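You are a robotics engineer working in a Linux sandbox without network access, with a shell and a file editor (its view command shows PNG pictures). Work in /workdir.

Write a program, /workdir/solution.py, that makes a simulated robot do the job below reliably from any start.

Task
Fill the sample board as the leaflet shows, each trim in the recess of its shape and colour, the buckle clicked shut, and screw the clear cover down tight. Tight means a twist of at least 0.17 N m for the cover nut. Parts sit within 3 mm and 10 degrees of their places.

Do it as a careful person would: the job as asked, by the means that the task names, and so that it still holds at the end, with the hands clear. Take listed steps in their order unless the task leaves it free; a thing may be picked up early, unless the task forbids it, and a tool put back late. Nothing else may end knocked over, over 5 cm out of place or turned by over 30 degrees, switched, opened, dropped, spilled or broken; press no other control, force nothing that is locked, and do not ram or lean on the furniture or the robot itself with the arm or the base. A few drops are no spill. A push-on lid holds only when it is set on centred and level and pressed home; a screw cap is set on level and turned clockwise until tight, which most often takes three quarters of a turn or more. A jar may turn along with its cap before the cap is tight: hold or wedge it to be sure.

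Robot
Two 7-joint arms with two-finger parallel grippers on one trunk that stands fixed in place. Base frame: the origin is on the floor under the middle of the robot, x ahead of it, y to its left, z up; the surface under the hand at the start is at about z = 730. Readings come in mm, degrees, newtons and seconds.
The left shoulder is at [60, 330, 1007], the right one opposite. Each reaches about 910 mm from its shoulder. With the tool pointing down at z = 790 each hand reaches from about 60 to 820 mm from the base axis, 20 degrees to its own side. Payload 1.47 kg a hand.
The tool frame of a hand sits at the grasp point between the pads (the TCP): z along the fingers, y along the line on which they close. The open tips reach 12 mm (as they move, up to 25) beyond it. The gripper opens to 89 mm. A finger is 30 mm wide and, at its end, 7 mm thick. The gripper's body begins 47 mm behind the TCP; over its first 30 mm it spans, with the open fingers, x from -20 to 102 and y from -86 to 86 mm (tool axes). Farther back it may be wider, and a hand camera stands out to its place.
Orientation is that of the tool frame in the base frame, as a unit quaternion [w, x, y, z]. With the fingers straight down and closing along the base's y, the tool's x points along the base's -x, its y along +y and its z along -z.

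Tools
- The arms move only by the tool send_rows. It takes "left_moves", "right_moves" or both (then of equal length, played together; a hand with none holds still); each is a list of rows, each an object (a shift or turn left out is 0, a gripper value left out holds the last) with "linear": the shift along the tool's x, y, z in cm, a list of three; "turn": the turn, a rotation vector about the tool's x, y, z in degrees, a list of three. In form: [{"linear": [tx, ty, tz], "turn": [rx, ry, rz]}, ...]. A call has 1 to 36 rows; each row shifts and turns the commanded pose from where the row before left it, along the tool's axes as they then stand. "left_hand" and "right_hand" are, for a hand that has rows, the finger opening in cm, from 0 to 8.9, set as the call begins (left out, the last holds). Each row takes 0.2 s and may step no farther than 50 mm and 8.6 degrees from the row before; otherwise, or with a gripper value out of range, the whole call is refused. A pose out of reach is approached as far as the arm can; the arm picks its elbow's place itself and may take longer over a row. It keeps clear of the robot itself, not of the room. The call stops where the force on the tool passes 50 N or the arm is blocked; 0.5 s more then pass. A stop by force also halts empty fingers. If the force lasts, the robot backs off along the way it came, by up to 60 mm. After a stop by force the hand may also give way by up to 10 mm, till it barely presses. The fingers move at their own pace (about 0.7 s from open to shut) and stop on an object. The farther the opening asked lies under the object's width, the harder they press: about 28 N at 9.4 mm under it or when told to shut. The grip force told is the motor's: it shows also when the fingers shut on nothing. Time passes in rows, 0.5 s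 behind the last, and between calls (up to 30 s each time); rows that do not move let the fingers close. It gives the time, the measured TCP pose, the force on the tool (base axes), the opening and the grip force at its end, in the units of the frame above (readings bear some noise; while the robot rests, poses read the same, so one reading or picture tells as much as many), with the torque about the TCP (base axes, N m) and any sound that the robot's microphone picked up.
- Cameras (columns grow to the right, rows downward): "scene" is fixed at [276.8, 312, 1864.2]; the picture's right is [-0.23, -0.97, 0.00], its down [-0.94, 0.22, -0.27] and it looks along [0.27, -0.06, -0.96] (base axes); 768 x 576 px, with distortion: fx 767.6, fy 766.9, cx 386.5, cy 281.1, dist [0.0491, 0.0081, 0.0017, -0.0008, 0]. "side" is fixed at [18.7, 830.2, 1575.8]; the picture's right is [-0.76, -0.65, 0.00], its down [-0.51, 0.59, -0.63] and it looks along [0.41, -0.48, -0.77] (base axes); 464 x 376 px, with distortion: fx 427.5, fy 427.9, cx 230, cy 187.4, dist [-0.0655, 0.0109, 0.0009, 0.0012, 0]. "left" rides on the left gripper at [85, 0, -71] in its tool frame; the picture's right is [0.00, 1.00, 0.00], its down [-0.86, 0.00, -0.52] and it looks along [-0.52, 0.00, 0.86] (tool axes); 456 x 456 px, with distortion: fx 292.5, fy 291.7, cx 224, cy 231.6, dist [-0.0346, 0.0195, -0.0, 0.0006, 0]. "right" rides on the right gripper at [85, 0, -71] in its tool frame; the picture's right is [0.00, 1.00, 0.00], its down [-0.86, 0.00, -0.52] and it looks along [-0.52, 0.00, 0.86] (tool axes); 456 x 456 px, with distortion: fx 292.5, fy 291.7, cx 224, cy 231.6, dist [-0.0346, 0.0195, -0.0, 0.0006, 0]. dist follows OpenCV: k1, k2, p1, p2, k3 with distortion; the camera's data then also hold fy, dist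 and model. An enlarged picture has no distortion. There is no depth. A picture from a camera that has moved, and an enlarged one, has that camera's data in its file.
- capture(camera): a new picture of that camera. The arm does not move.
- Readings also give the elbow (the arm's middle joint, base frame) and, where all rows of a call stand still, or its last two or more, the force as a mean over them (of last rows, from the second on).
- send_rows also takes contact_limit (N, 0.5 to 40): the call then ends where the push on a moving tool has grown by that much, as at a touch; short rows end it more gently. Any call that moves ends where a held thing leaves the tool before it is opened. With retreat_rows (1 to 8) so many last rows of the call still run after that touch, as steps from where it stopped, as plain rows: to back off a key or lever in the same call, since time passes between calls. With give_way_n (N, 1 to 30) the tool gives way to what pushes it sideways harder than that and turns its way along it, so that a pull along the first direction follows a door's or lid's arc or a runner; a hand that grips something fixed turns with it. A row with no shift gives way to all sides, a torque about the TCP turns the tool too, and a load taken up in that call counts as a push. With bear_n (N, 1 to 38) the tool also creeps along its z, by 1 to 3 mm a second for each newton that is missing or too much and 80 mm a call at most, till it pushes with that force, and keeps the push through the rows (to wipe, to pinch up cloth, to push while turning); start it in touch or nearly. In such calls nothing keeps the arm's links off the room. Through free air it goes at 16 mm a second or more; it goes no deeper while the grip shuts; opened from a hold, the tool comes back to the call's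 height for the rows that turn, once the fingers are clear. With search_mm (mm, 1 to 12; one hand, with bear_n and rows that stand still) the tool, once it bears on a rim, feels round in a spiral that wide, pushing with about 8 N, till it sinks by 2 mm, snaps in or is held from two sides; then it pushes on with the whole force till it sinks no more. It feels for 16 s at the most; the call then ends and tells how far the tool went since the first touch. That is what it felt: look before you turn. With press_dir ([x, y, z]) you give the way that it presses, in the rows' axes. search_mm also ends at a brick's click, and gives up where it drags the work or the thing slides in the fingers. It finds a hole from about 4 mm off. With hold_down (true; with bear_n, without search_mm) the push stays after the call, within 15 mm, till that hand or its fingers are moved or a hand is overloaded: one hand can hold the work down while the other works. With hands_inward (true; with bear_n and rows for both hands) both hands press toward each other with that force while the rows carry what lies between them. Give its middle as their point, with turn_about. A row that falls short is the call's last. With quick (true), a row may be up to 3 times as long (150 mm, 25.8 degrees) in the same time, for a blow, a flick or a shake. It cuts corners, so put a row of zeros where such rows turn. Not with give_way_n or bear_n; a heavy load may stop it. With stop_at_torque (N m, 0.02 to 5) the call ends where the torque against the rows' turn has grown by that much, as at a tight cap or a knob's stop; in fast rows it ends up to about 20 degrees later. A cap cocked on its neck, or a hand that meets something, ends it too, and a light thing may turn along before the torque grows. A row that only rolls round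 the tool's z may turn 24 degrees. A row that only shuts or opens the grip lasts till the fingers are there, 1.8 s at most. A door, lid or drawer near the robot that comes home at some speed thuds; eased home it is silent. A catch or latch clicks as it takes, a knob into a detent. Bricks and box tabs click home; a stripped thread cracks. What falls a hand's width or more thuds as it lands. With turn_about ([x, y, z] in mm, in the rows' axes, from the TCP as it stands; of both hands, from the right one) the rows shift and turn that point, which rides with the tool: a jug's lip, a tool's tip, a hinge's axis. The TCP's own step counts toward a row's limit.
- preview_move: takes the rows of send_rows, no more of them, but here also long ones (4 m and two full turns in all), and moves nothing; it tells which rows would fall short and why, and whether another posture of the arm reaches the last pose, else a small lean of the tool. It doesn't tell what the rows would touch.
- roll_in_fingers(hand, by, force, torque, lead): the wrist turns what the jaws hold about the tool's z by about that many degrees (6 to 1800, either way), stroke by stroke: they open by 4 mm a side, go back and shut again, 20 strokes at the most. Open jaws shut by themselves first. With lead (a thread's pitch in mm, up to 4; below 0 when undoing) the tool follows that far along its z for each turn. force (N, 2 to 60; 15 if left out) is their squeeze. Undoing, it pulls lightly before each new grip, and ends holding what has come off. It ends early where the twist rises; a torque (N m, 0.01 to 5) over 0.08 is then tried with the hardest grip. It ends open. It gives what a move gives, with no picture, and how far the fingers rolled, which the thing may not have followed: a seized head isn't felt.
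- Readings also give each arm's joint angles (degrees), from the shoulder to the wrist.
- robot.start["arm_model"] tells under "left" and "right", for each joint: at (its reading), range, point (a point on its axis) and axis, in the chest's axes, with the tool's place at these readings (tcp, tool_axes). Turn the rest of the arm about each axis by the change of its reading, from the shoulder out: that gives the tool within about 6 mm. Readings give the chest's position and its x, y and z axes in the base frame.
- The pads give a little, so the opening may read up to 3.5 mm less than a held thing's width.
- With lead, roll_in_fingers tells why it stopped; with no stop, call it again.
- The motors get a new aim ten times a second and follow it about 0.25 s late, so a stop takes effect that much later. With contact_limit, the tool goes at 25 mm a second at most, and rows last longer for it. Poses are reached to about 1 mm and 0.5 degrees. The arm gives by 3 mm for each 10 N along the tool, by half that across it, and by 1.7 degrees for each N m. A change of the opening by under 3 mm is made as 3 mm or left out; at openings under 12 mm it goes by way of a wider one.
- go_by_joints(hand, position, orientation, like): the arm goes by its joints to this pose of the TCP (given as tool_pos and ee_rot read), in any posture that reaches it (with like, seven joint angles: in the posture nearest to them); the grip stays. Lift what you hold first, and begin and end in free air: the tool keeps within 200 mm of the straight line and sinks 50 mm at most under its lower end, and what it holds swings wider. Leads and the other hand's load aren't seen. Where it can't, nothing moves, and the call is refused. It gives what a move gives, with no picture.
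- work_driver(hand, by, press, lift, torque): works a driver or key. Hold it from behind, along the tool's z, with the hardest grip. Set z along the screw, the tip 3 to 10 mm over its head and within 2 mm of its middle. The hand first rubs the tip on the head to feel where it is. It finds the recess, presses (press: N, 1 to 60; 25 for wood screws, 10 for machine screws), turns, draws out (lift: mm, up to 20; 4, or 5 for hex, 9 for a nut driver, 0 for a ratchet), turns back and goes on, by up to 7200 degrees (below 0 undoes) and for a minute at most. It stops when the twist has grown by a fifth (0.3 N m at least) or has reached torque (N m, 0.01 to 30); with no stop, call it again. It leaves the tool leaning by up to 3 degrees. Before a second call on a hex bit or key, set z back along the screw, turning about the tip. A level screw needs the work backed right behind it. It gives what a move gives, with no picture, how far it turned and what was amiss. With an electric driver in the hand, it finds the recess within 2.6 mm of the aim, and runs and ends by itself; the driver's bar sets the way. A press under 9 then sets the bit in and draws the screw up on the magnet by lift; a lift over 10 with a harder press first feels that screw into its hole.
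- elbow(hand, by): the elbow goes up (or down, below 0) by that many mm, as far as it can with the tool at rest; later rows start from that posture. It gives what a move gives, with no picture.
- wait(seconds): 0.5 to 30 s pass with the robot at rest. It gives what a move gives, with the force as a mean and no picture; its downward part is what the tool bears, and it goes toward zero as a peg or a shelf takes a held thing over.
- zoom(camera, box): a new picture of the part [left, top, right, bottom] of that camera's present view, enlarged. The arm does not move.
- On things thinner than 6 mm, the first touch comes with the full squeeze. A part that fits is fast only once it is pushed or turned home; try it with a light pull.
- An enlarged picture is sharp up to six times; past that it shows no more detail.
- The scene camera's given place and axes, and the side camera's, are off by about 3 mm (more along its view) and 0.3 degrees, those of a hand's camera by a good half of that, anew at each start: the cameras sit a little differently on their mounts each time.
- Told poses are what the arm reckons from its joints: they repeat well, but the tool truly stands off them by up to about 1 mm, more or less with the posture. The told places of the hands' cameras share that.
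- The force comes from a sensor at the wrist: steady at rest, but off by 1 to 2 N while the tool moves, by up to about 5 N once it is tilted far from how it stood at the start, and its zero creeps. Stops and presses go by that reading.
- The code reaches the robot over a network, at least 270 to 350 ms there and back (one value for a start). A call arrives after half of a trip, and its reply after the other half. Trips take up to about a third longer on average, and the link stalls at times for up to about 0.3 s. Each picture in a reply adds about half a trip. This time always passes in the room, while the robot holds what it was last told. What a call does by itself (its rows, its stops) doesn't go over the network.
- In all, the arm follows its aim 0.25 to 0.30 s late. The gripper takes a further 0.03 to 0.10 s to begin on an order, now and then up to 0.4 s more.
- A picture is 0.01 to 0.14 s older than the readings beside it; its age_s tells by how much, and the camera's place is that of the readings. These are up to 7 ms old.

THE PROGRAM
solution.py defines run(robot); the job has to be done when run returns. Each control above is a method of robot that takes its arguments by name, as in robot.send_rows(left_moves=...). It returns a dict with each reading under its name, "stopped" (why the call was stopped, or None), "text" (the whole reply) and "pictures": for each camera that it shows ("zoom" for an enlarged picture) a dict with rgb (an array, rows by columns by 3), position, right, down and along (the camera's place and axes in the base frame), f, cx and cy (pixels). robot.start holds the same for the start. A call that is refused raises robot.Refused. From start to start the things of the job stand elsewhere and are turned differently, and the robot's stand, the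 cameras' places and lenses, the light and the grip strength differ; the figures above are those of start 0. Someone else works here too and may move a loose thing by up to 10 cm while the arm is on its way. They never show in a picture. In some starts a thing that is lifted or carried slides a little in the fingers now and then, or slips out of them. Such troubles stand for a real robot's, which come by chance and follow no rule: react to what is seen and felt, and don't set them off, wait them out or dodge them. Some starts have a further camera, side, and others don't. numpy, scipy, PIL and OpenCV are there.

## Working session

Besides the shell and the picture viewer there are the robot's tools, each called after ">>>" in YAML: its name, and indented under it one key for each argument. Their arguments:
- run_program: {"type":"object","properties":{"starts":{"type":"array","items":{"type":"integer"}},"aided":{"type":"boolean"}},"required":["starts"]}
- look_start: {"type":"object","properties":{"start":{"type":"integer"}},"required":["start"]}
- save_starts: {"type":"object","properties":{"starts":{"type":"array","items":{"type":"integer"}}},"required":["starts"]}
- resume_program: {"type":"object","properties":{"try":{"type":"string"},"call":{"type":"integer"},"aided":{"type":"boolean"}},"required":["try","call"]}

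Start 0 reads:
clock: 0.0
left_tool_pos: [449.3, 349.0, 988.6]
left_ee_rot: [0.001, 0.0, 1.0, 0.0]
left_wrist_force: [0.0, 0.0, 0.0]
left_moment: [0.0, 0.0, 0.0]
left_finger_gap: 88.7
left_grip_force: 0.1
left_joint angles: [-60.7, -26.8, 50.1, 129.1, 21.6, 70.1, 158.5]
left_elbow: [44.9, 220.9, 1284.0]
right_tool_pos: [389.8, -36.0, 1053.1]
right_ee_rot: [0.0, 0.0, 1.0, 0.0]
right_wrist_force: [0.0, 0.0, 0.0]
right_moment: [0.0, 0.0, 0.0]
right_finger_gap: 88.7
right_grip_force: 0.0
right_joint angles: [38.0, -7.3, 3.5, 110.8, 0.5, 76.5, -138.7]
right_elbow: [69.9, -319.1, 1304.1]
chest position: [-0.0, -0.0, 1006.9]
chest axes: [[1.0, 0.0, 0.0], [0.0, 1.0, 0.0], [0.0, 0.0, 1.0]]
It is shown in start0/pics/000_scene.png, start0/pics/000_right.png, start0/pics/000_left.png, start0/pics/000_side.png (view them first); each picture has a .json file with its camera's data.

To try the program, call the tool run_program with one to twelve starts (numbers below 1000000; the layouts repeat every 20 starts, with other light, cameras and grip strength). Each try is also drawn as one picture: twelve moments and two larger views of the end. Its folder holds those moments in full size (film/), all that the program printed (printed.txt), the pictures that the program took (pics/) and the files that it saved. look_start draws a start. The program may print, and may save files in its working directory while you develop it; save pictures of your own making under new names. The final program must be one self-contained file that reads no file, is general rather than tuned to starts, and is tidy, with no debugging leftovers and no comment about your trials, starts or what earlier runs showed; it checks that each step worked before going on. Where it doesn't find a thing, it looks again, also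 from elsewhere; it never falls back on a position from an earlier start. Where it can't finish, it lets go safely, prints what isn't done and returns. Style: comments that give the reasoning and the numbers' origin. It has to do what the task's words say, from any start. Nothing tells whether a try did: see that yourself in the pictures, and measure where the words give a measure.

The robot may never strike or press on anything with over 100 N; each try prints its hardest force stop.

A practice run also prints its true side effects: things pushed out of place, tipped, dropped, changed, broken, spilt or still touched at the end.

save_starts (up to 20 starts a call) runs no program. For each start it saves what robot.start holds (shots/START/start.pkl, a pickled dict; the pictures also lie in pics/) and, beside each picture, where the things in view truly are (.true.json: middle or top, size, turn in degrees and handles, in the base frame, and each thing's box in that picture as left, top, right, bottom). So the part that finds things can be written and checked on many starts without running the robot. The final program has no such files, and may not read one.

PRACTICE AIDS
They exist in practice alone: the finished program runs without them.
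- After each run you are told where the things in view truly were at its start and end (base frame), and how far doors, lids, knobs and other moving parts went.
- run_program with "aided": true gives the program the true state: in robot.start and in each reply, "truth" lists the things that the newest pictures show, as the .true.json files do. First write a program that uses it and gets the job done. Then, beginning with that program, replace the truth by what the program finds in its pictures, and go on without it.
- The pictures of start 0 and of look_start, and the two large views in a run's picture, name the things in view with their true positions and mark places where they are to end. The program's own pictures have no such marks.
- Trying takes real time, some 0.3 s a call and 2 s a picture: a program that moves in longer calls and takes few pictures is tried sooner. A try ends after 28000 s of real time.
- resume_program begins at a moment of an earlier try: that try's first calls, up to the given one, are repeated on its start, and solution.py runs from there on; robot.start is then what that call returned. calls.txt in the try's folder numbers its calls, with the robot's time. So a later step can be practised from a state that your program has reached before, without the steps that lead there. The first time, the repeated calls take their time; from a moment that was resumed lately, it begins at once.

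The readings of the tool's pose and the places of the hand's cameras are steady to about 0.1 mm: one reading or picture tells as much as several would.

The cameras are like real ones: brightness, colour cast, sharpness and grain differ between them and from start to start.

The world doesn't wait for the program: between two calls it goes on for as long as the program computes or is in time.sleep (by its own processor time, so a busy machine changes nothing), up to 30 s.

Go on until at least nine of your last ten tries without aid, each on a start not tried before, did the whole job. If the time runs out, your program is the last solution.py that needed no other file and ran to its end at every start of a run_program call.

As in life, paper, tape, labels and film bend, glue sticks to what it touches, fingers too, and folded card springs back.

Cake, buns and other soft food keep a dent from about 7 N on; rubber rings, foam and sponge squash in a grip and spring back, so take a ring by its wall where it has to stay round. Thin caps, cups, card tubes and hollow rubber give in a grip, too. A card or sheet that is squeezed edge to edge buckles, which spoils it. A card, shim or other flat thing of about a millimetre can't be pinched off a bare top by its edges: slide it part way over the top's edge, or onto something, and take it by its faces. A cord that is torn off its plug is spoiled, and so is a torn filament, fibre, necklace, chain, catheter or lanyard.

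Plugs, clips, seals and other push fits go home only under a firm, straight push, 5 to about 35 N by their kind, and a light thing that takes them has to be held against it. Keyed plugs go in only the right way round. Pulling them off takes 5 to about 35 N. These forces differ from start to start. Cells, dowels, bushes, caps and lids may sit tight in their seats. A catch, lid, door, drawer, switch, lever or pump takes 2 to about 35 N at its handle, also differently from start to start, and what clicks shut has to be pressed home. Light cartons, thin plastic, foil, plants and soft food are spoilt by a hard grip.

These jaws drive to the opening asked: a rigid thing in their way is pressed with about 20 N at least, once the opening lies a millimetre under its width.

```bash
cd /workdir; ls -laR . | head -50; cat start0/pics/*.json
```

```text
.:
total 16
drwxr-xr-x  4 agent agent 4096 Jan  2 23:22 .
drwxr-xr-x 22 root  root  4096 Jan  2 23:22 ..
drwxr-xr-x  2 agent agent 4096 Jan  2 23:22 pics
drwxr-xr-x  3 agent agent 4096 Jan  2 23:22 start0

./pics:
total 8
drwxr-xr-x 2 agent agent 4096 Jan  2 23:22 .
drwxr-xr-x 4 agent agent 4096 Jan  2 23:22 ..

./start0:
total 12
drwxr-xr-x 3 agent agent 4096 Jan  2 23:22 .
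drwxr-xr-x 4 agent agent 4096 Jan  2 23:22 ..
drwxr-xr-x 2 agent agent 4096 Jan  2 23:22 pics

./start0/pics:
total 1508
drwxr-xr-x 2 agent agent   4096 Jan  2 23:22 .
drwxr-xr-x 3 agent agent   4096 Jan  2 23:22 ..
-rw-r--r-- 1 agent agent    271 Jan  1  1970 000_left.json
-rw-r--r-- 1 agent agent 253013 Jan  1  1970 000_left.png
-rw-r--r-- 1 agent agent    269 Jan  1  1970 000_right.json
-rw-r--r-- 1 agent agent 326776 Jan  1  1970 000_right.png
-rw-r--r-- 1 agent agent    275 Jan  1  1970 000_scene.json
-rw-r--r-- 1 agent agent 650304 Jan  1  1970 000_scene.png
-rw-r--r-- 1 agent agent    272 Jan  1  1970 000_side.json
-rw-r--r-- 1 agent agent 284185 Jan  1  1970 000_side.png
{"position": [364.7, 349.2, 1058.4], "right": [0.0011, 1.0, -0.0017], "down": [0.8553, -0.0001, 0.5182], "along": [0.5182, -0.0019, -0.8553], "f": 292.5, "cx": 224.0, "cy": 231.6, "fy": 291.7, "dist": [-0.0346, 0.0195, -0.0, 0.0006, 0], "model": "radial", "age_s": 0.037}{"position": [305.5, -36.0, 1123.6], "right": [0.0005, 1.0, -0.0007], "down": [0.8559, -0.0001, 0.517], "along": [0.517, -0.0008, -0.8559], "f": 292.5, "cx": 224.0, "cy": 231.6, "fy": 291.7, "dist": [-0.0346, 0.0195, -0.0, 0.0006, 0], "model": "radial", "age_s": 0.027}{"position": [276.8, 312.0, 1864.2], "right": [-0.2289, -0.9735, 0.0], "down": [-0.9359, 0.2201, -0.2749], "along": [0.2676, -0.0629, -0.9615], "f": 767.6, "cx": 386.5, "cy": 281.1, "fy": 766.9, "dist": [0.0491, 0.0081, 0.0017, -0.0008, 0], "model": "radial", "age_s": 0.025}{"position": [18.7, 830.2, 1575.8], "right": [-0.756, -0.6545, 0.0], "down": [-0.5066, 0.5852, -0.6332], "along": [0.4145, -0.4787, -0.774], "f": 427.5, "cx": 230.0, "cy": 187.4, "fy": 427.9, "dist": [-0.0655, 0.0109, 0.0009, 0.0012, 0], "model": "radial", "age_s": 0.029}
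```

View /workdir/start0/pics/000_scene.png

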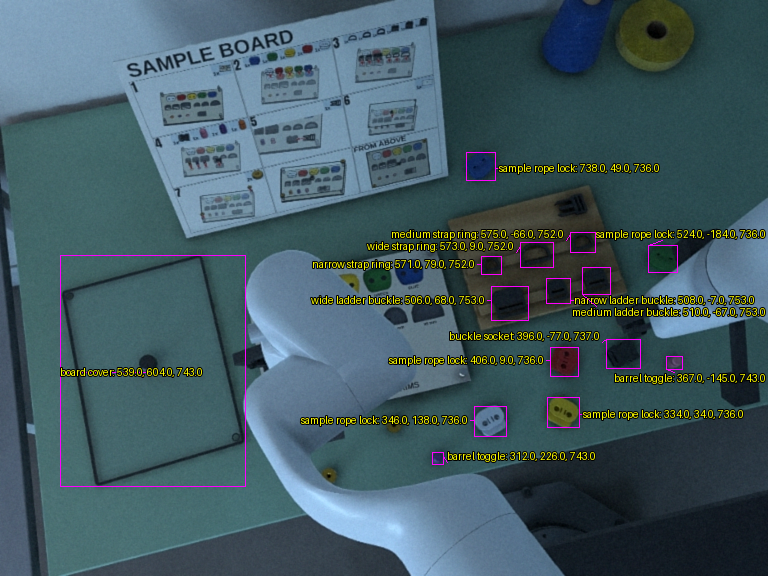

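View /workdir/start0/pics/000_right.png

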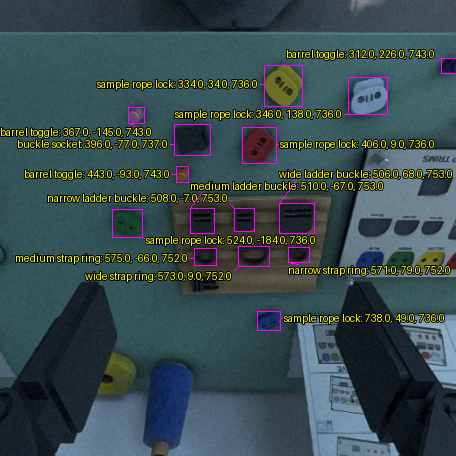

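View /workdir/start0/pics/000_left.png

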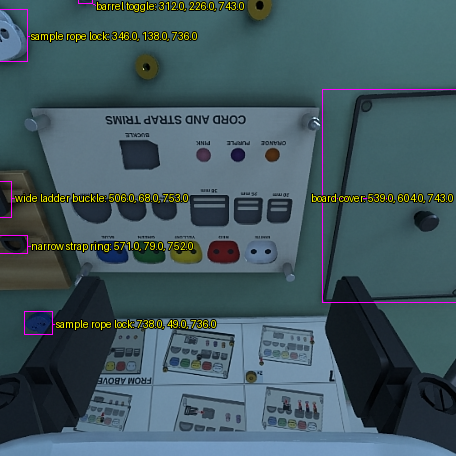

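View /workdir/start0/pics/000_side.png

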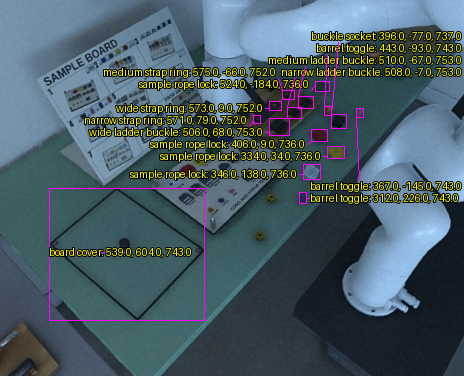

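>>> save_starts:
  starts: [0,1,2,3,4,5,6,7,8,9,10,11,12,13,14,15,16,17,18,19]

```text
shots/0: start.pkl, pics/000_scene.true.json, pics/000_right.true.json, pics/000_left.true.json, pics/000_side.true.json
shots/1: start.pkl, pics/000_scene.true.json, pics/000_right.true.json, pics/000_left.true.json, pics/000_side.true.json
shots/2: start.pkl, pics/000_scene.true.json, pics/000_right.true.json, pics/000_left.true.json, pics/000_side.true.json
shots/3: start.pkl, pics/000_scene.true.json, pics/000_right.true.json, pics/000_left.true.json, pics/000_side.true.json
shots/4: start.pkl, pics/000_scene.true.json, pics/000_right.true.json, pics/000_left.true.json, pics/000_side.true.json
shots/5: start.pkl, pics/000_scene.true.json, pics/000_right.true.json, pics/000_left.true.json, pics/000_side.true.json
shots/6: start.pkl, pics/000_scene.true.json, pics/000_right.true.json, pics/000_left.true.json, pics/000_side.true.json
shots/7: start.pkl, pics/000_scene.true.json, pics/000_right.true.json, pics/000_left.true.json, pics/000_side.true.json
shots/8: start.pkl, pics/000_scene.true.json, pics/000_right.true.json, pics/000_left.true.json, pics/000_side.true.json
shots/9: start.pkl, pics/000_scene.true.json, pics/000_right.true.json, pics/000_left.true.json, pics/000_side.true.json
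shots/10: start.pkl, pics/000_scene.true.json, pics/000_right.true.json, pics/000_left.true.json, pics/000_side.true.json
shots/11: start.pkl, pics/000_scene.true.json, pics/000_right.true.json, pics/000_left.true.json, pics/000_side.true.json
shots/12: start.pkl, pics/000_scene.true.json, pics/000_right.true.json, pics/000_left.true.json, pics/000_side.true.json
shots/13: start.pkl, pics/000_scene.true.json, pics/000_right.true.json, pics/000_left.true.json, pics/000_side.true.json
shots/14: start.pkl, pics/000_scene.true.json, pics/000_right.true.json, pics/000_left.true.json, pics/000_side.true.json
shots/15: start.pkl, pics/000_scene.true.json, pics/000_right.true.json, pics/000_left.true.json, pics/000_side.true.json
shots/16: start.pkl, pics/000_scene.true.json, pics/000_right.true.json, pics/000_left.true.json, pics/000_side.true.json
shots/17: start.pkl, pics/000_scene.true.json, pics/000_right.true.json, pics/000_left.true.json, pics/000_side.true.json
shots/18: start.pkl, pics/000_scene.true.json, pics/000_right.true.json, pics/000_left.true.json, pics/000_side.true.json
shots/19: start.pkl, pics/000_scene.true.json, pics/000_right.true.json, pics/000_left.true.json, pics/000_side.true.json
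```

```bash
cd /workdir; nproc; free -g; python3 -V; python3 -c "import cv2, scipy, numpy; print(cv2.__version__, scipy.__version__, numpy.__version__)"; pip list 2>/dev/null; ls -R shots | head -40
```

```text
2
               total        used        free      shared  buff/cache   available
Mem:               3           0           3           0           0           3
Swap:              0           0           0
Python 3.13.15
4.12.0 1.16.1 2.3.5
shots:
0
1
10
11
12
13
14
15
16
17
18
19
2
3
4
5
6
7
8
9

shots/0:
pics
start.pkl

shots/0/pics:
000_left.json
000_left.png
000_left.true.json
000_right.json
000_right.png
000_right.true.json
000_scene.json
000_scene.png
000_scene.true.json
000_side.json
000_side.png
000_side.true.json
```

```bash
cd /workdir; cat shots/0/pics/000_scene.true.json; echo; cat shots/0/pics/000_left.true.json; echo; python3 -c "
import pickle
s=pickle.load(open('shots/0/start.pkl','rb'))
for k,v in s.items():
    if k!='pictures': print(k, v)
for k,v in s['pictures'].items():
    print(k, {a:(b if a!='rgb' else b.shape) for a,b in v.items()})
"
```

```text
{"time_s": 0.0, "things": [{"name": "sample rope lock", "centre": [346.0, 138.0, 736.0], "size": [42.0, 37.0, 11.0], "yaw": -75.0, "tilt": 0, "foot_top_z": [730.0, 741.0], "box": [474, 406, 506, 436]}, {"name": "sample rope lock", "centre": [406.0, 9.0, 736.0], "size": [42.0, 37.0, 11.0], "yaw": 149.0, "tilt": 0, "foot_top_z": [730.0, 741.0], "box": [550, 347, 578, 376]}, {"name": "sample rope lock", "centre": [334.0, 34.0, 736.0], "size": [42.0, 37.0, 11.0], "yaw": -130.0, "tilt": 0, "foot_top_z": [730.0, 741.0], "box": [547, 397, 579, 427]}, {"name": "sample rope lock", "centre": [524.0, -184.0, 736.0], "size": [42.0, 37.0, 11.0], "yaw": 56.0, "tilt": 0, "foot_top_z": [730.0, 741.0], "box":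 [648, 245, 677, 272]}, {"name": "sample rope lock", "centre": [738.0, 49.0, 736.0], "size": [42.0, 37.0, 11.0], "yaw": 119.0, "tilt": 0, "foot_top_z": [730.0, 741.0], "box": [466, 152, 495, 180]}, {"name": "narrow ladder buckle", "centre": [508.0, -7.0, 753.0], "size": [28.0, 33.0, 8.0], "yaw": -88.0, "tilt": 0, "foot_top_z": [749.0, 757.0], "box": [546, 278, 570, 303]}, {"name": "medium ladder buckle", "centre": [510.0, -67.0, 753.0], "size": [33.0, 36.0, 8.0], "yaw": -88.0, "tilt": 0, "foot_top_z": [749.0, 757.0], "box": [582, 267, 610, 294]}, {"name": "wide ladder buckle", "centre": [506.0, 68.0, 753.0], "size": [46.0, 43.0, 8.0], "yaw": -88.0, "tilt": 0, "foot_top_z": [749.0, 757.0], "box": [491, 286, 528, 320]}, {"name": "narrow strap ring", "centre": [571.0, 79.0, 752.0], "size": [29.0, 24.0, 6.0], "yaw": -88.0, "tilt": 0, "foot_top_z": [749.0, 755.0], "box": [481, 256, 501, 274]}, {"name": "medium strap ring", "centre": [575.0, -66.0, 752.0], "size": [34.0, 27.0, 6.0], "yaw": -88.0, "tilt": 0, "foot_top_z": [749.0, 755.0], "box": [570, 232, 595, 252]}, {"name": "wide strap ring", "centre": [573.0, 9.0, 752.0], "size": [47.0, 34.0, 6.0], "yaw": -88.0, "tilt": 0, "foot_top_z": [749.0, 755.0], "box": [520, 242, 553, 267]}, {"name": "barrel toggle", "centre": [443.0, -93.0, 743.0], "size": [15.0, 15.0, 26.0], "yaw": -92.0, "tilt": 0, "foot_top_z": [730.0, 756.0]}, {"name": "barrel toggle", "centre": [312.0, 226.0, 743.0], "size": [15.0, 15.0, 26.0], "yaw": 136.0, "tilt": 0, "foot_top_z": [730.0, 756.0], "box": [432, 452, 443, 464]}, {"name": "barrel toggle", "centre": [367.0, -145.0, 743.0], "size": [15.0, 15.0, 26.0], "yaw": 98.0, "tilt": 0, "foot_top_z": [730.0, 756.0], "box": [666, 356, 682, 369]}, {"name": "buckle socket", "centre": [396.0, -77.0, 737.0], "size":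 [32.0, 14.0, 40.0], "yaw": 11.0, "tilt": 90, "foot_top_z": [730.0, 744.0], "box": [606, 339, 640, 368]}, {"name": "board cover", "centre": [539.0, 604.0, 743.0], "size": [296.0, 214.0, 25.0], "yaw": 3.0, "tilt": 0, "foot_top_z": [730.0, 755.0], "box": [60, 255, 245, 486]}]}
{"time_s": 0.0, "things": [{"name": "sample rope lock", "centre": [346.0, 138.0, 736.0], "size": [42.0, 37.0, 11.0], "yaw": -75.0, "tilt": 0, "foot_top_z": [730.0, 741.0], "box": [-10, 9, 27, 61]}, {"name": "sample rope lock", "centre": [406.0, 9.0, 736.0], "size": [42.0, 37.0, 11.0], "yaw": 149.0, "tilt": 0, "foot_top_z": [730.0, 741.0]}, {"name": "sample rope lock", "centre": [334.0, 34.0, 736.0], "size": [42.0, 37.0, 11.0], "yaw": -130.0, "tilt": 0, "foot_top_z": [730.0, 741.0]}, {"name": "sample rope lock", "centre": [524.0, -184.0, 736.0], "size": [42.0, 37.0, 11.0], "yaw": 56.0, "tilt": 0, "foot_top_z": [730.0, 741.0]}, {"name": "sample rope lock", "centre": [738.0, 49.0, 736.0], "size": [42.0, 37.0, 11.0], "yaw": 119.0, "tilt": 0, "foot_top_z": [730.0, 741.0], "box": [24, 311, 52, 334]}, {"name": "narrow ladder buckle", "centre": [508.0, -7.0, 753.0], "size": [28.0, 33.0, 8.0], "yaw": -88.0, "tilt": 0, "foot_top_z": [749.0, 757.0]}, {"name": "medium ladder buckle", "centre": [510.0, -67.0, 753.0], "size": [33.0, 36.0, 8.0], "yaw": -88.0, "tilt": 0, "foot_top_z": [749.0, 757.0]}, {"name": "wide ladder buckle", "centre": [506.0, 68.0, 753.0], "size": [46.0, 43.0, 8.0], "yaw": -88.0, "tilt": 0, "foot_top_z": [749.0, 757.0], "box": [-10, 181, 11, 217]}, {"name": "narrow strap ring", "centre": [571.0, 79.0, 752.0], "size": [29.0, 24.0, 6.0], "yaw": -88.0, "tilt": 0, "foot_top_z": [749.0, 755.0], "box": [-1, 235, 27, 253]}, {"name": "medium strap ring", "centre": [575.0, -66.0, 752.0], "size": [34.0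, 27.0, 6.0], "yaw": -88.0, "tilt": 0, "foot_top_z": [749.0, 755.0]}, {"name": "wide strap ring", "centre": [573.0, 9.0, 752.0], "size": [47.0, 34.0, 6.0], "yaw": -88.0, "tilt": 0, "foot_top_z": [749.0, 755.0]}, {"name": "barrel toggle", "centre": [443.0, -93.0, 743.0], "size": [15.0, 15.0, 26.0], "yaw": -92.0, "tilt": 0, "foot_top_z": [730.0, 756.0]}, {"name": "barrel toggle", "centre": [312.0, 226.0, 743.0], "size": [15.0, 15.0, 26.0], "yaw": 136.0, "tilt": 0, "foot_top_z": [730.0, 756.0], "box": [78, -2, 92, 3]}, {"name": "barrel toggle", "centre": [367.0, -145.0, 743.0], "size": [15.0, 15.0, 26.0], "yaw": 98.0, "tilt": 0, "foot_top_z": [730.0, 756.0]}, {"name": "buckle socket", "centre": [396.0, -77.0, 737.0], "size": [32.0, 14.0, 40.0], "yaw": 11.0, "tilt": 90, "foot_top_z": [730.0, 744.0]}, {"name": "board cover", "centre": [539.0, 604.0, 743.0], "size": [296.0, 214.0, 25.0], "yaw": 3.0, "tilt": 0, "foot_top_z": [730.0, 755.0], "box": [322, 89, 458, 302]}]}
stopped None
text clock: 0.0
left_tool_pos: [449.3, 349.0, 988.6]
left_ee_rot: [0.001, 0.0, 1.0, 0.0]
left_wrist_force: [0.0, 0.0, 0.0]
left_moment: [0.0, 0.0, 0.0]
left_finger_gap: 88.7
left_grip_force: 0.1
left_joint angles: [-60.7, -26.8, 50.1, 129.1, 21.6, 70.1, 158.5]
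left_elbow: [44.9, 220.9, 1284.0]
right_tool_pos: [389.8, -36.0, 1053.1]
right_ee_rot: [0.0, 0.0, 1.0, 0.0]
right_wrist_force: [0.0, 0.0, 0.0]
right_moment: [0.0, 0.0, 0.0]
right_finger_gap: 88.7
right_grip_force: 0.0
right_joint angles: [38.0, -7.3, 3.5, 110.8, 0.5, 76.5, -138.7]
right_elbow: [69.9, -319.1, 1304.1]
chest position: [-0.0, -0.0, 1006.9]
chest axes: [[1.0, 0.0, 0.0], [0.0, 1.0, 0.0], [0.0, 0.0, 1.0]]
clock 0.0
left_tool_pos [449.3, 349.0, 988.6]
left_ee_rot [0.001, 0.0, 1.0, 0.0]
left_wrist_force [0.0, 0.0, 0.0]
left_moment [0.0, 0.0, 0.0]
left_finger_gap 88.7
left_grip_force 0.1
left_joint angles [-60.7, -26.8, 50.1, 129.1, 21.6, 70.1, 158.5]
left_elbow [44.9, 220.9, 1284.0]
right_tool_pos [389.8, -36.0, 1053.1]
right_ee_rot [0.0, 0.0, 1.0, 0.0]
right_wrist_force [0.0, 0.0, 0.0]
right_moment [0.0, 0.0, 0.0]
right_finger_gap 88.7
right_grip_force 0.0
right_joint angles [38.0, -7.3, 3.5, 110.8, 0.5, 76.5, -138.7]
right_elbow [69.9, -319.1, 1304.1]
chest position [-0.0, -0.0, 1006.9]
chest axes [[1.0, 0.0, 0.0], [0.0, 1.0, 0.0], [0.0, 0.0, 1.0]]
arm_model {'left': {'at': [-60.69, -26.78, 50.12, 129.13, 21.63, 70.14, 158.51], 'range': [[-175.0, 175.0], [-116.0, 118.0], [-175.0, 175.0], [-3.0, 181.0], [-175.0, 175.0], [-95.0, 178.0], [-175.0, 175.0]], 'point': [[60.0, 330.0, 0.0], [60.0, 330.0, 0.0], [-4.6, 214.9, 261.6], [45.2, 221.4, 276.7], [378.3, 321.5, 228.4], [378.3, 321.5, 228.4], [449.1, 349.2, 131.4]], 'axis': [[0.0, 0.0, -1.0], [-0.872, 0.4896, 0.0], [0.2206, 0.3929, -0.8927], [-0.2238, 0.9113, 0.3457], [-0.8757, -0.3437, 0.3392], [-0.3657, 0.9307, -0.001], [-0.0009, 0.0008, 1.0]], 'slides': [False, False, False, False, False, False, False], 'tcp': [449.3, 349.1, -18.4], 'tool_axes': [[-1.0, 0.0007, -0.0009], [0.0007, 1.0, -0.0008], [0.0009, -0.0008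, -1.0]]}, 'right': {'at': [38.0, -7.34, 3.45, 110.79, 0.46, 76.54, -138.69], 'range': [[-175.0, 175.0], [-116.0, 118.0], [-175.0, 175.0], [-3.0, 181.0], [-175.0, 175.0], [-95.0, 178.0], [-175.0, 175.0]], 'point': [[60.0, -330.0, 0.0], [60.0, -330.0, 0.0], [30.5, -353.0, 290.6], [69.5, -318.5, 297.3], [332.8, -86.3, 292.9], [332.8, -86.3, 292.9], [389.9, -36.1, 195.9]], 'axis': [[0.0, 0.0, 1.0], [-0.6157, 0.788, 0.0], [-0.1006, -0.0786, 0.9918], [-0.6616, 0.7498, -0.0077], [0.7304, 0.6421, -0.2329], [-0.6602, 0.7511, 0.0002], [-0.0002, 0.0, -1.0]], 'slides': [False, False, False, False, False, False, False], 'tcp': [389.9, -36.1, 46.1], 'tool_axes': [[-1.0, 0.0, 0.0002], [0.0, 1.0, 0.0], [-0.0002, 0.0, -1.0]]}}
scene {'position': array([ 276.8,  312. , 1864.2]), 'right': array([-0.2289, -0.9735,  0.    ]), 'down': array([-0.9359,  0.2201, -0.2749]), 'along': array([ 0.2676, -0.0629, -0.9615]), 'f': 767.6, 'cx': 386.5, 'cy': 281.1, 'fy': 766.9, 'dist': array([ 0.0491,  0.0081,  0.0017, -0.0008,  0.    ]), 'model': 'radial', 'age_s': 0.025, 'rgb': (576, 768, 3)}
right {'position': array([ 305.5,  -36. , 1123.6]), 'right': array([ 5.e-04,  1.e+00, -7.e-04]), 'down': array([ 8.559e-01, -1.000e-04,  5.170e-01]), 'along': array([ 5.170e-01, -8.000e-04, -8.559e-01]), 'f': 292.5, 'cx': 224.0, 'cy': 231.6, 'fy': 291.7, 'dist': array([-0.0346,  0.0195, -0.    ,  0.0006,  0.    ]), 'model': 'radial', 'age_s': 0.027, 'rgb': (456, 456, 3)}
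left {'position': array([ 364.7,  349.2, 1058.4]), 'right': array([ 0.0011,  1.    , -0.0017]), 'down': array([ 8.553e-01, -1.000e-04,  5.182e-01]), 'along': array([ 0.5182, -0.0019, -0.8553]), 'f': 292.5, 'cx': 224.0, 'cy': 231.6, 'fy': 291.7, 'dist': array([-0.0346,  0.0195, -0.    ,  0.0006,  0.    ]), 'model': 'radial', 'age_s': 0.037, 'rgb': (456, 456, 3)}
side {'position': array([  18.7,  830.2, 1575.8]), 'right': array([-0.756 , -0.6545,  0.    ]), 'down': array([-0.5066,  0.5852, -0.6332]), 'along': array([ 0.4145, -0.4787, -0.774 ]), 'f': 427.5, 'cx': 230.0, 'cy': 187.4, 'fy': 427.9, 'dist': array([-0.0655,  0.0109,  0.0009,  0.0012,  0.    ]), 'model': 'radial', 'age_s': 0.029, 'rgb': (376, 464, 3)}
```

```bash
cd /workdir; mkdir -p dev; python3 -c "
import cv2, numpy as np
for g in range(5):
    ims=[cv2.resize(cv2.imread(f'shots/{i}/pics/000_scene.png'),(768,576)) for i in range(4*g,4*g+4)]
    cv2.imwrite(f'dev/m{g}.png', np.vstack([np.hstack(ims[:2]),np.hstack(ims[2:])]))
"
```

```text
(no output)
```

View /workdir/dev/m0.png

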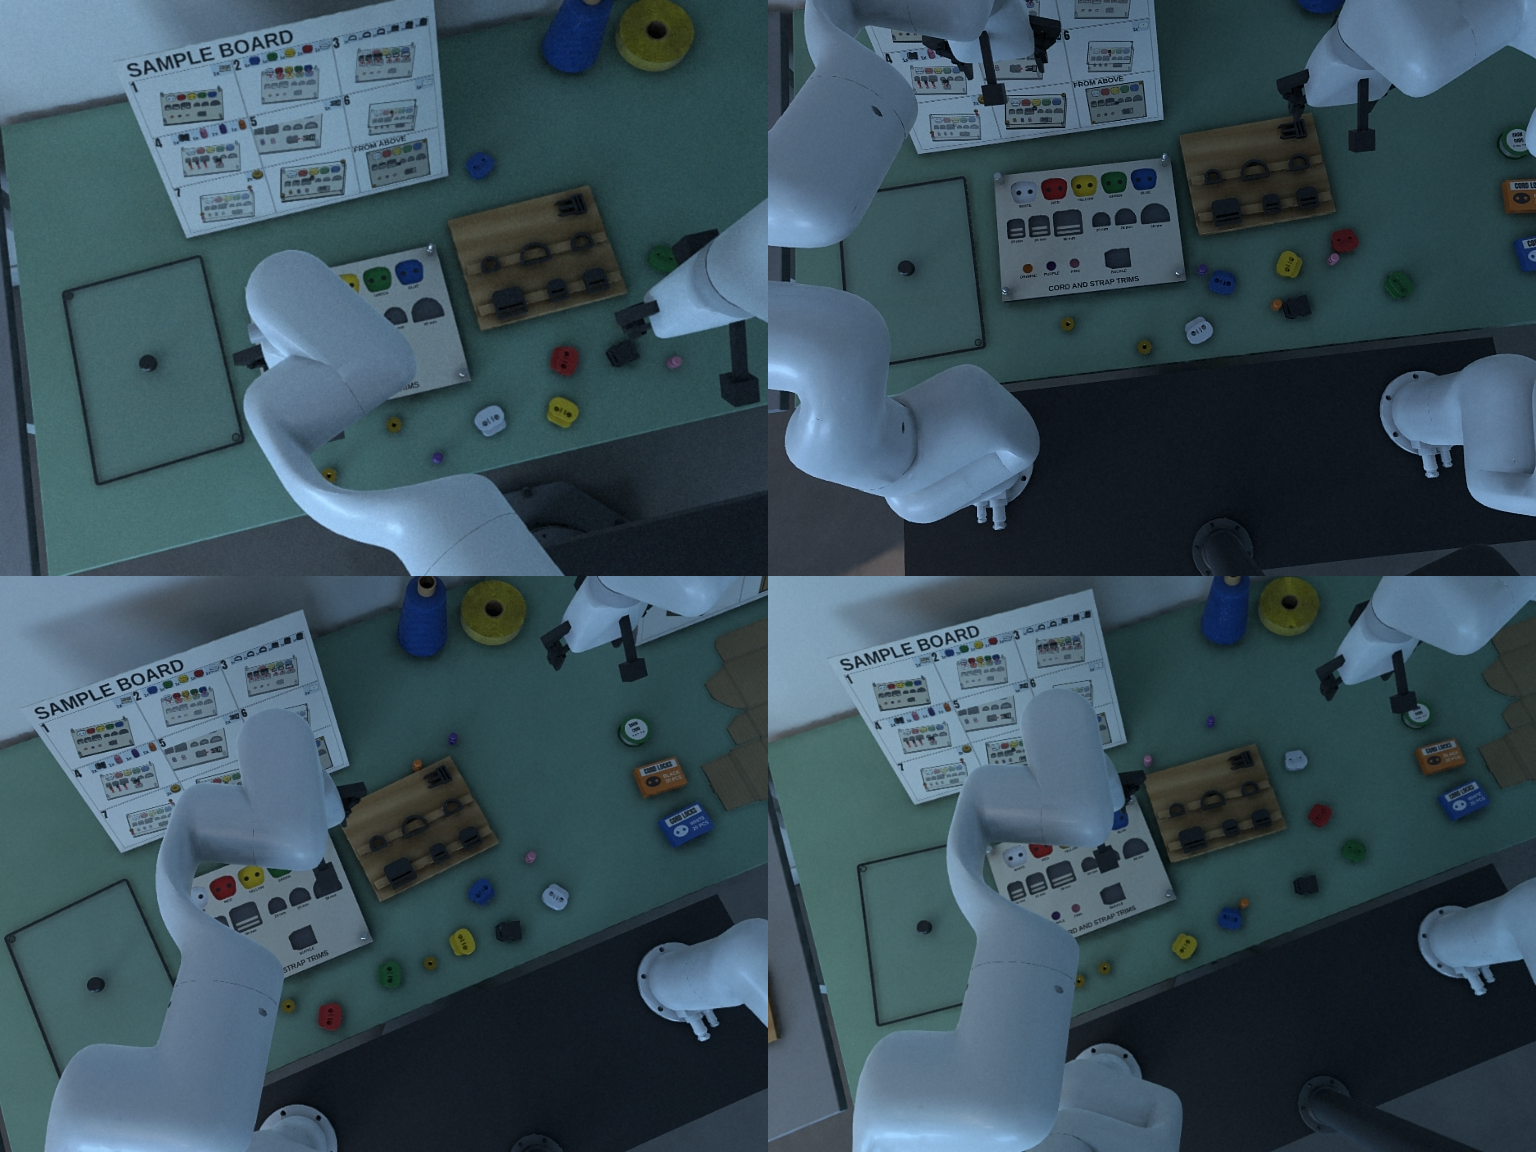

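View /workdir/dev/m1.png

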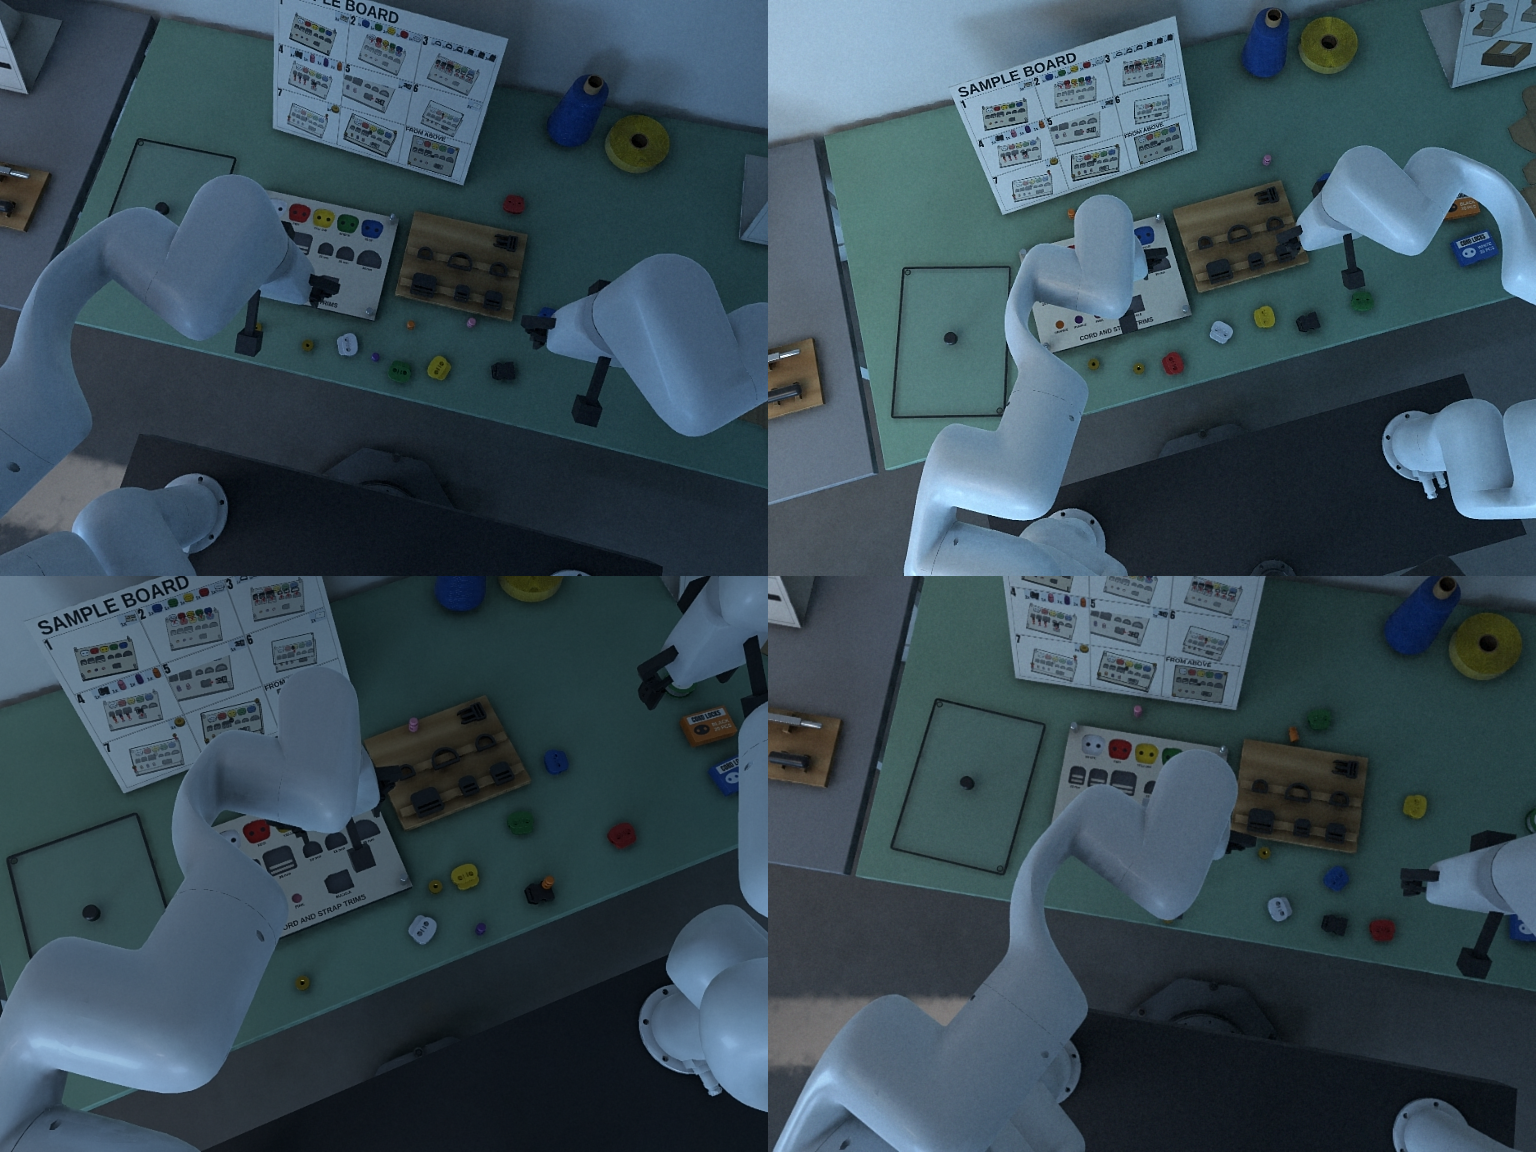

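View /workdir/dev/m2.png

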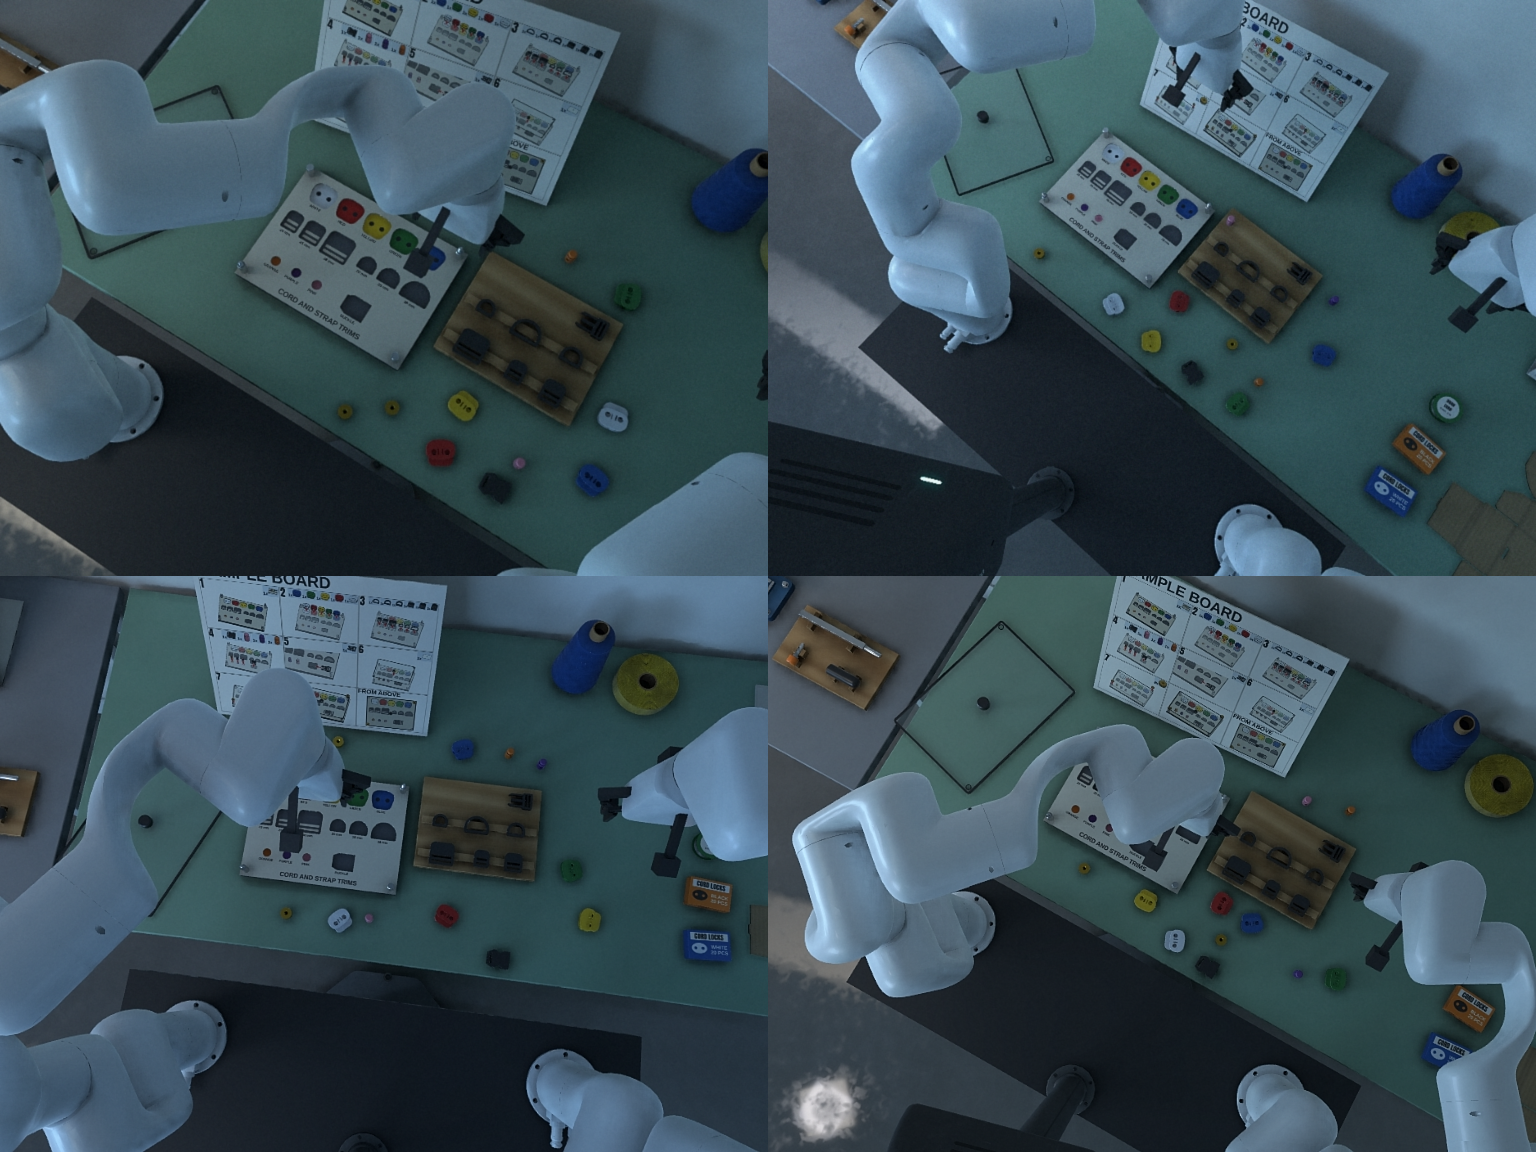

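```bash
cd /workdir; cat > dev/tr.py <<'E'
import json,glob,pickle
def truth(i):
    out={}
    for f in glob.glob(f'/workdir/shots/{i}/pics/*.true.json'):
        for t in json.load(open(f))['things']:
            out[(t['name'],tuple(t.get('centre',t.get('top',[]))))]=t
    return list(out.values())
if __name__=='__main__':
    import collections
    names=collections.Counter()
    for i in range(20):
        s=pickle.load(open(f'/workdir/shots/{i}/start.pkl','rb'))
        T=truth(i)
        for t in T: names[(t['name'],tuple(t['size']))]+=1
        print(i, s['left_tool_pos'], s['right_tool_pos'], s['chest position'], [ (t['centre'],t['yaw']) for t in T if t['name'] in('board cover','wide ladder buckle')], s['pictures']['scene']['position'], s['pictures']['left']['rgb'].shape, s['pictures']['left']['f'], list(s['pictures']))
    print(names)
E
python3 dev/tr.py
```

```text
0 [449.3, 349.0, 988.6] [389.8, -36.0, 1053.1] [-0.0, -0.0, 1006.9] [([506.0, 68.0, 753.0], -88.0), ([539.0, 604.0, 743.0], 3.0)] [ 276.8  312.  1864.2] (456, 456, 3) 292.5 ['scene', 'right', 'left', 'side']
1 [581.5, 224.2, 984.1] [477.2, -208.6, 971.2] [-0.1, -0.1, 1007.1] [([412.0, -77.0, 753.0], -87.0), ([379.0, 447.0, 743.0], 3.0)] [  62.5   75.1 1828.2] (456, 456, 3) 292.5 ['scene', 'right', 'left', 'side']
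2 [441.5, 138.2, 1025.3] [561.6, -343.8, 978.0] [-0.0, -0.0, 1007.0] [([396.0, 17.0, 753.0], -85.0), ([414.0, 539.0, 743.0], 5.0)] [ 145.8  145.6 1912.4] (456, 456, 3) 292.5 ['scene', 'right', 'left', 'side']
3 [415.2, 204.2, 1035.2] [493.8, -265.2, 977.2] [0.2, 0.0, 1007.0] [([399.0, 34.0, 753.0], -94.0), ([421.0, 539.0, 743.0], -7.0)] [ 127.4  215.5 1844.9] (456, 456, 3) 292.5 ['scene', 'right', 'left', 'side']
4 [410.6, 213.4, 1047.8] [422.7, -188.3, 1051.7] [0.0, -0.1, 1007.0] [([545.0, 25.0, 753.0], -90.0), ([584.0, 568.0, 743.0], 1.0)] [ 240.3   24.5 1811.3] (456, 456, 3) 292.5 ['scene', 'right', 'left', 'side']
5 [443.1, 133.7, 1027.9] [415.9, -202.8, 1035.1] [0.1, -0.1, 1007.0] [([476.0, -73.0, 753.0], -89.0), ([486.0, 461.0, 743.0], -15.0)] [ 117.4  155.4 2226. ] (456, 456, 3) 292.5 ['scene', 'right', 'left', 'side']
6 [461.1, 40.9, 981.6] [429.1, -401.2, 1077.2] [0.1, -0.0, 1007.1] [([530.0, -123.0, 753.0], -89.0), ([552.0, 429.0, 743.0], 0.0)] [  98.9  111.6 1819.1] (456, 456, 3) 292.5 ['scene', 'right', 'left', 'side']
7 [433.5, 162.6, 1054.2] [424.4, -184.8, 1055.6] [-0.1, 0.1, 1006.9] [([545.0, 25.0, 753.0], -90.0), ([528.0, 563.0, 743.0], -4.0)] [ 284.8  174.  1881.7] (456, 456, 3) 292.5 ['scene', 'right', 'left', 'side']
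8 [462.9, 15.9, 977.8] [448.6, -425.5, 1049.7] [-0.1, -0.1, 1007.0] [([395.0, -75.0, 753.0], -90.0), ([391.0, 513.0, 743.0], -34.0)] [ 104.8 -104.2 1899. ] (456, 456, 3) 292.5 ['scene', 'right', 'left', 'side']
9 [602.5, 216.0, 982.3] [560.3, -311.8, 1017.2] [-0.2, -0.0, 1007.0] [([398.0, 31.0, 753.0], -91.0), ([377.0, 620.0, 743.0], 61.0)] [  73.2  -95.2 1890. ] (456, 456, 3) 292.5 ['scene', 'right', 'left', 'side']
10 [442.1, 137.7, 1065.3] [480.2, -337.3, 1025.4] [0.1, 0.1, 1007.0] [([445.0, -75.0, 753.0], -90.0), ([436.0, 491.0, 742.0], -23.0)] [ 191.4    2.8 1887.5] (456, 456, 3) 292.5 ['scene', 'right', 'left', 'side']
11 [389.1, 46.2, 1068.0] [423.9, -300.7, 1007.2] [-0.1, 0.0, 1007.1] [([403.0, -75.0, 753.0], -91.0), ([453.0, 517.0, 743.0], 164.0)] [ 160.4  -24.2 2231.4] (456, 456, 3) 292.5 ['scene', 'right', 'left', 'side']
12 [457.3, 73.1, 1014.1] [447.4, -344.3, 1022.8] [0.2, 0.0, 1007.0] [([491.0, -16.0, 753.0], -94.0), ([485.0, 497.0, 743.0], 6.0)] [ 159.6   62.2 1835.5] (456, 456, 3) 292.5 ['scene', 'right', 'left', 'side']
13 [544.1, 333.6, 974.8] [426.6, -177.9, 1063.5] [0.1, 0.0, 1007.0] [([456.0, 68.0, 753.0], -85.0), ([406.0, 594.0, 743.0], 6.0)] [  62.6  117.9 1850.2] (456, 456, 3) 292.5 ['scene', 'right', 'left', 'side']
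14 [389.0, 43.6, 1066.0] [380.3, -263.5, 1077.8] [0.0, 0.0, 1007.1] [([460.0, -72.0, 753.0], -92.0), ([458.0, 458.0, 743.0], -14.0)] [ 127.2  -56.  1902.2] (456, 456, 3) 292.5 ['scene', 'right', 'left', 'side']
15 [440.3, 142.6, 1062.7] [426.9, -179.4, 1058.9] [0.1, 0.0, 1007.1] [([495.0, -25.0, 753.0], -90.0), ([455.0, 555.0, 743.0], -110.0)] [  34.8   53.1 2200.1] (456, 456, 3) 292.5 ['scene', 'right', 'left', 'side']
16 [427.1, 180.2, 1035.1] [447.5, -118.0, 1050.4] [0.1, -0.0, 1007.0] [([545.0, 25.0, 753.0], -90.0), ([544.0, 570.0, 743.0], -6.0)] [  85.1  288.6 2182.4] (456, 456, 3) 292.5 ['scene', 'right', 'left', 'side']
17 [480.3, 233.8, 972.3] [437.3, -151.3, 1046.7] [-0.2, 0.0, 1006.9] [([545.0, -25.0, 753.0], -90.0), ([526.0, 533.0, 742.0], -29.0)] [ -29.6   25.9 2147.9] (456, 456, 3) 292.5 ['scene', 'right', 'left', 'side']
18 [428.3, 173.6, 1015.7] [514.9, -216.2, 968.8] [0.2, 0.0, 1007.0] [([395.0, 25.0, 753.0], -90.0), ([377.0, 565.0, 743.0], -2.0)] [  26.6  134.3 2193. ] (456, 456, 3) 292.5 ['scene', 'right', 'left', 'side']
19 [408.4, 217.7, 1077.9] [425.7, -182.2, 1023.8] [-0.1, 0.2, 1007.0] [([462.0, -23.0, 753.0], -84.0), ([424.0, 612.0, 743.0], 66.0)] [  59.1  142.8 2220.9] (456, 456, 3) 292.5 ['scene', 'right', 'left', 'side']
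Counter({('sample rope lock', (42.0, 37.0, 11.0)): 100, ('barrel toggle', (15.0, 15.0, 26.0)): 60, ('narrow ladder buckle', (28.0, 33.0, 8.0)): 20, ('medium ladder buckle', (33.0, 36.0, 8.0)): 20, ('wide ladder buckle', (46.0, 43.0, 8.0)): 20, ('narrow strap ring', (29.0, 24.0, 6.0)): 20, ('medium strap ring', (34.0, 27.0, 6.0)): 20, ('wide strap ring', (47.0, 34.0, 6.0)): 20, ('buckle socket', (32.0, 14.0, 40.0)): 20, ('board cover', (296.0, 214.0, 25.0)): 20})
```

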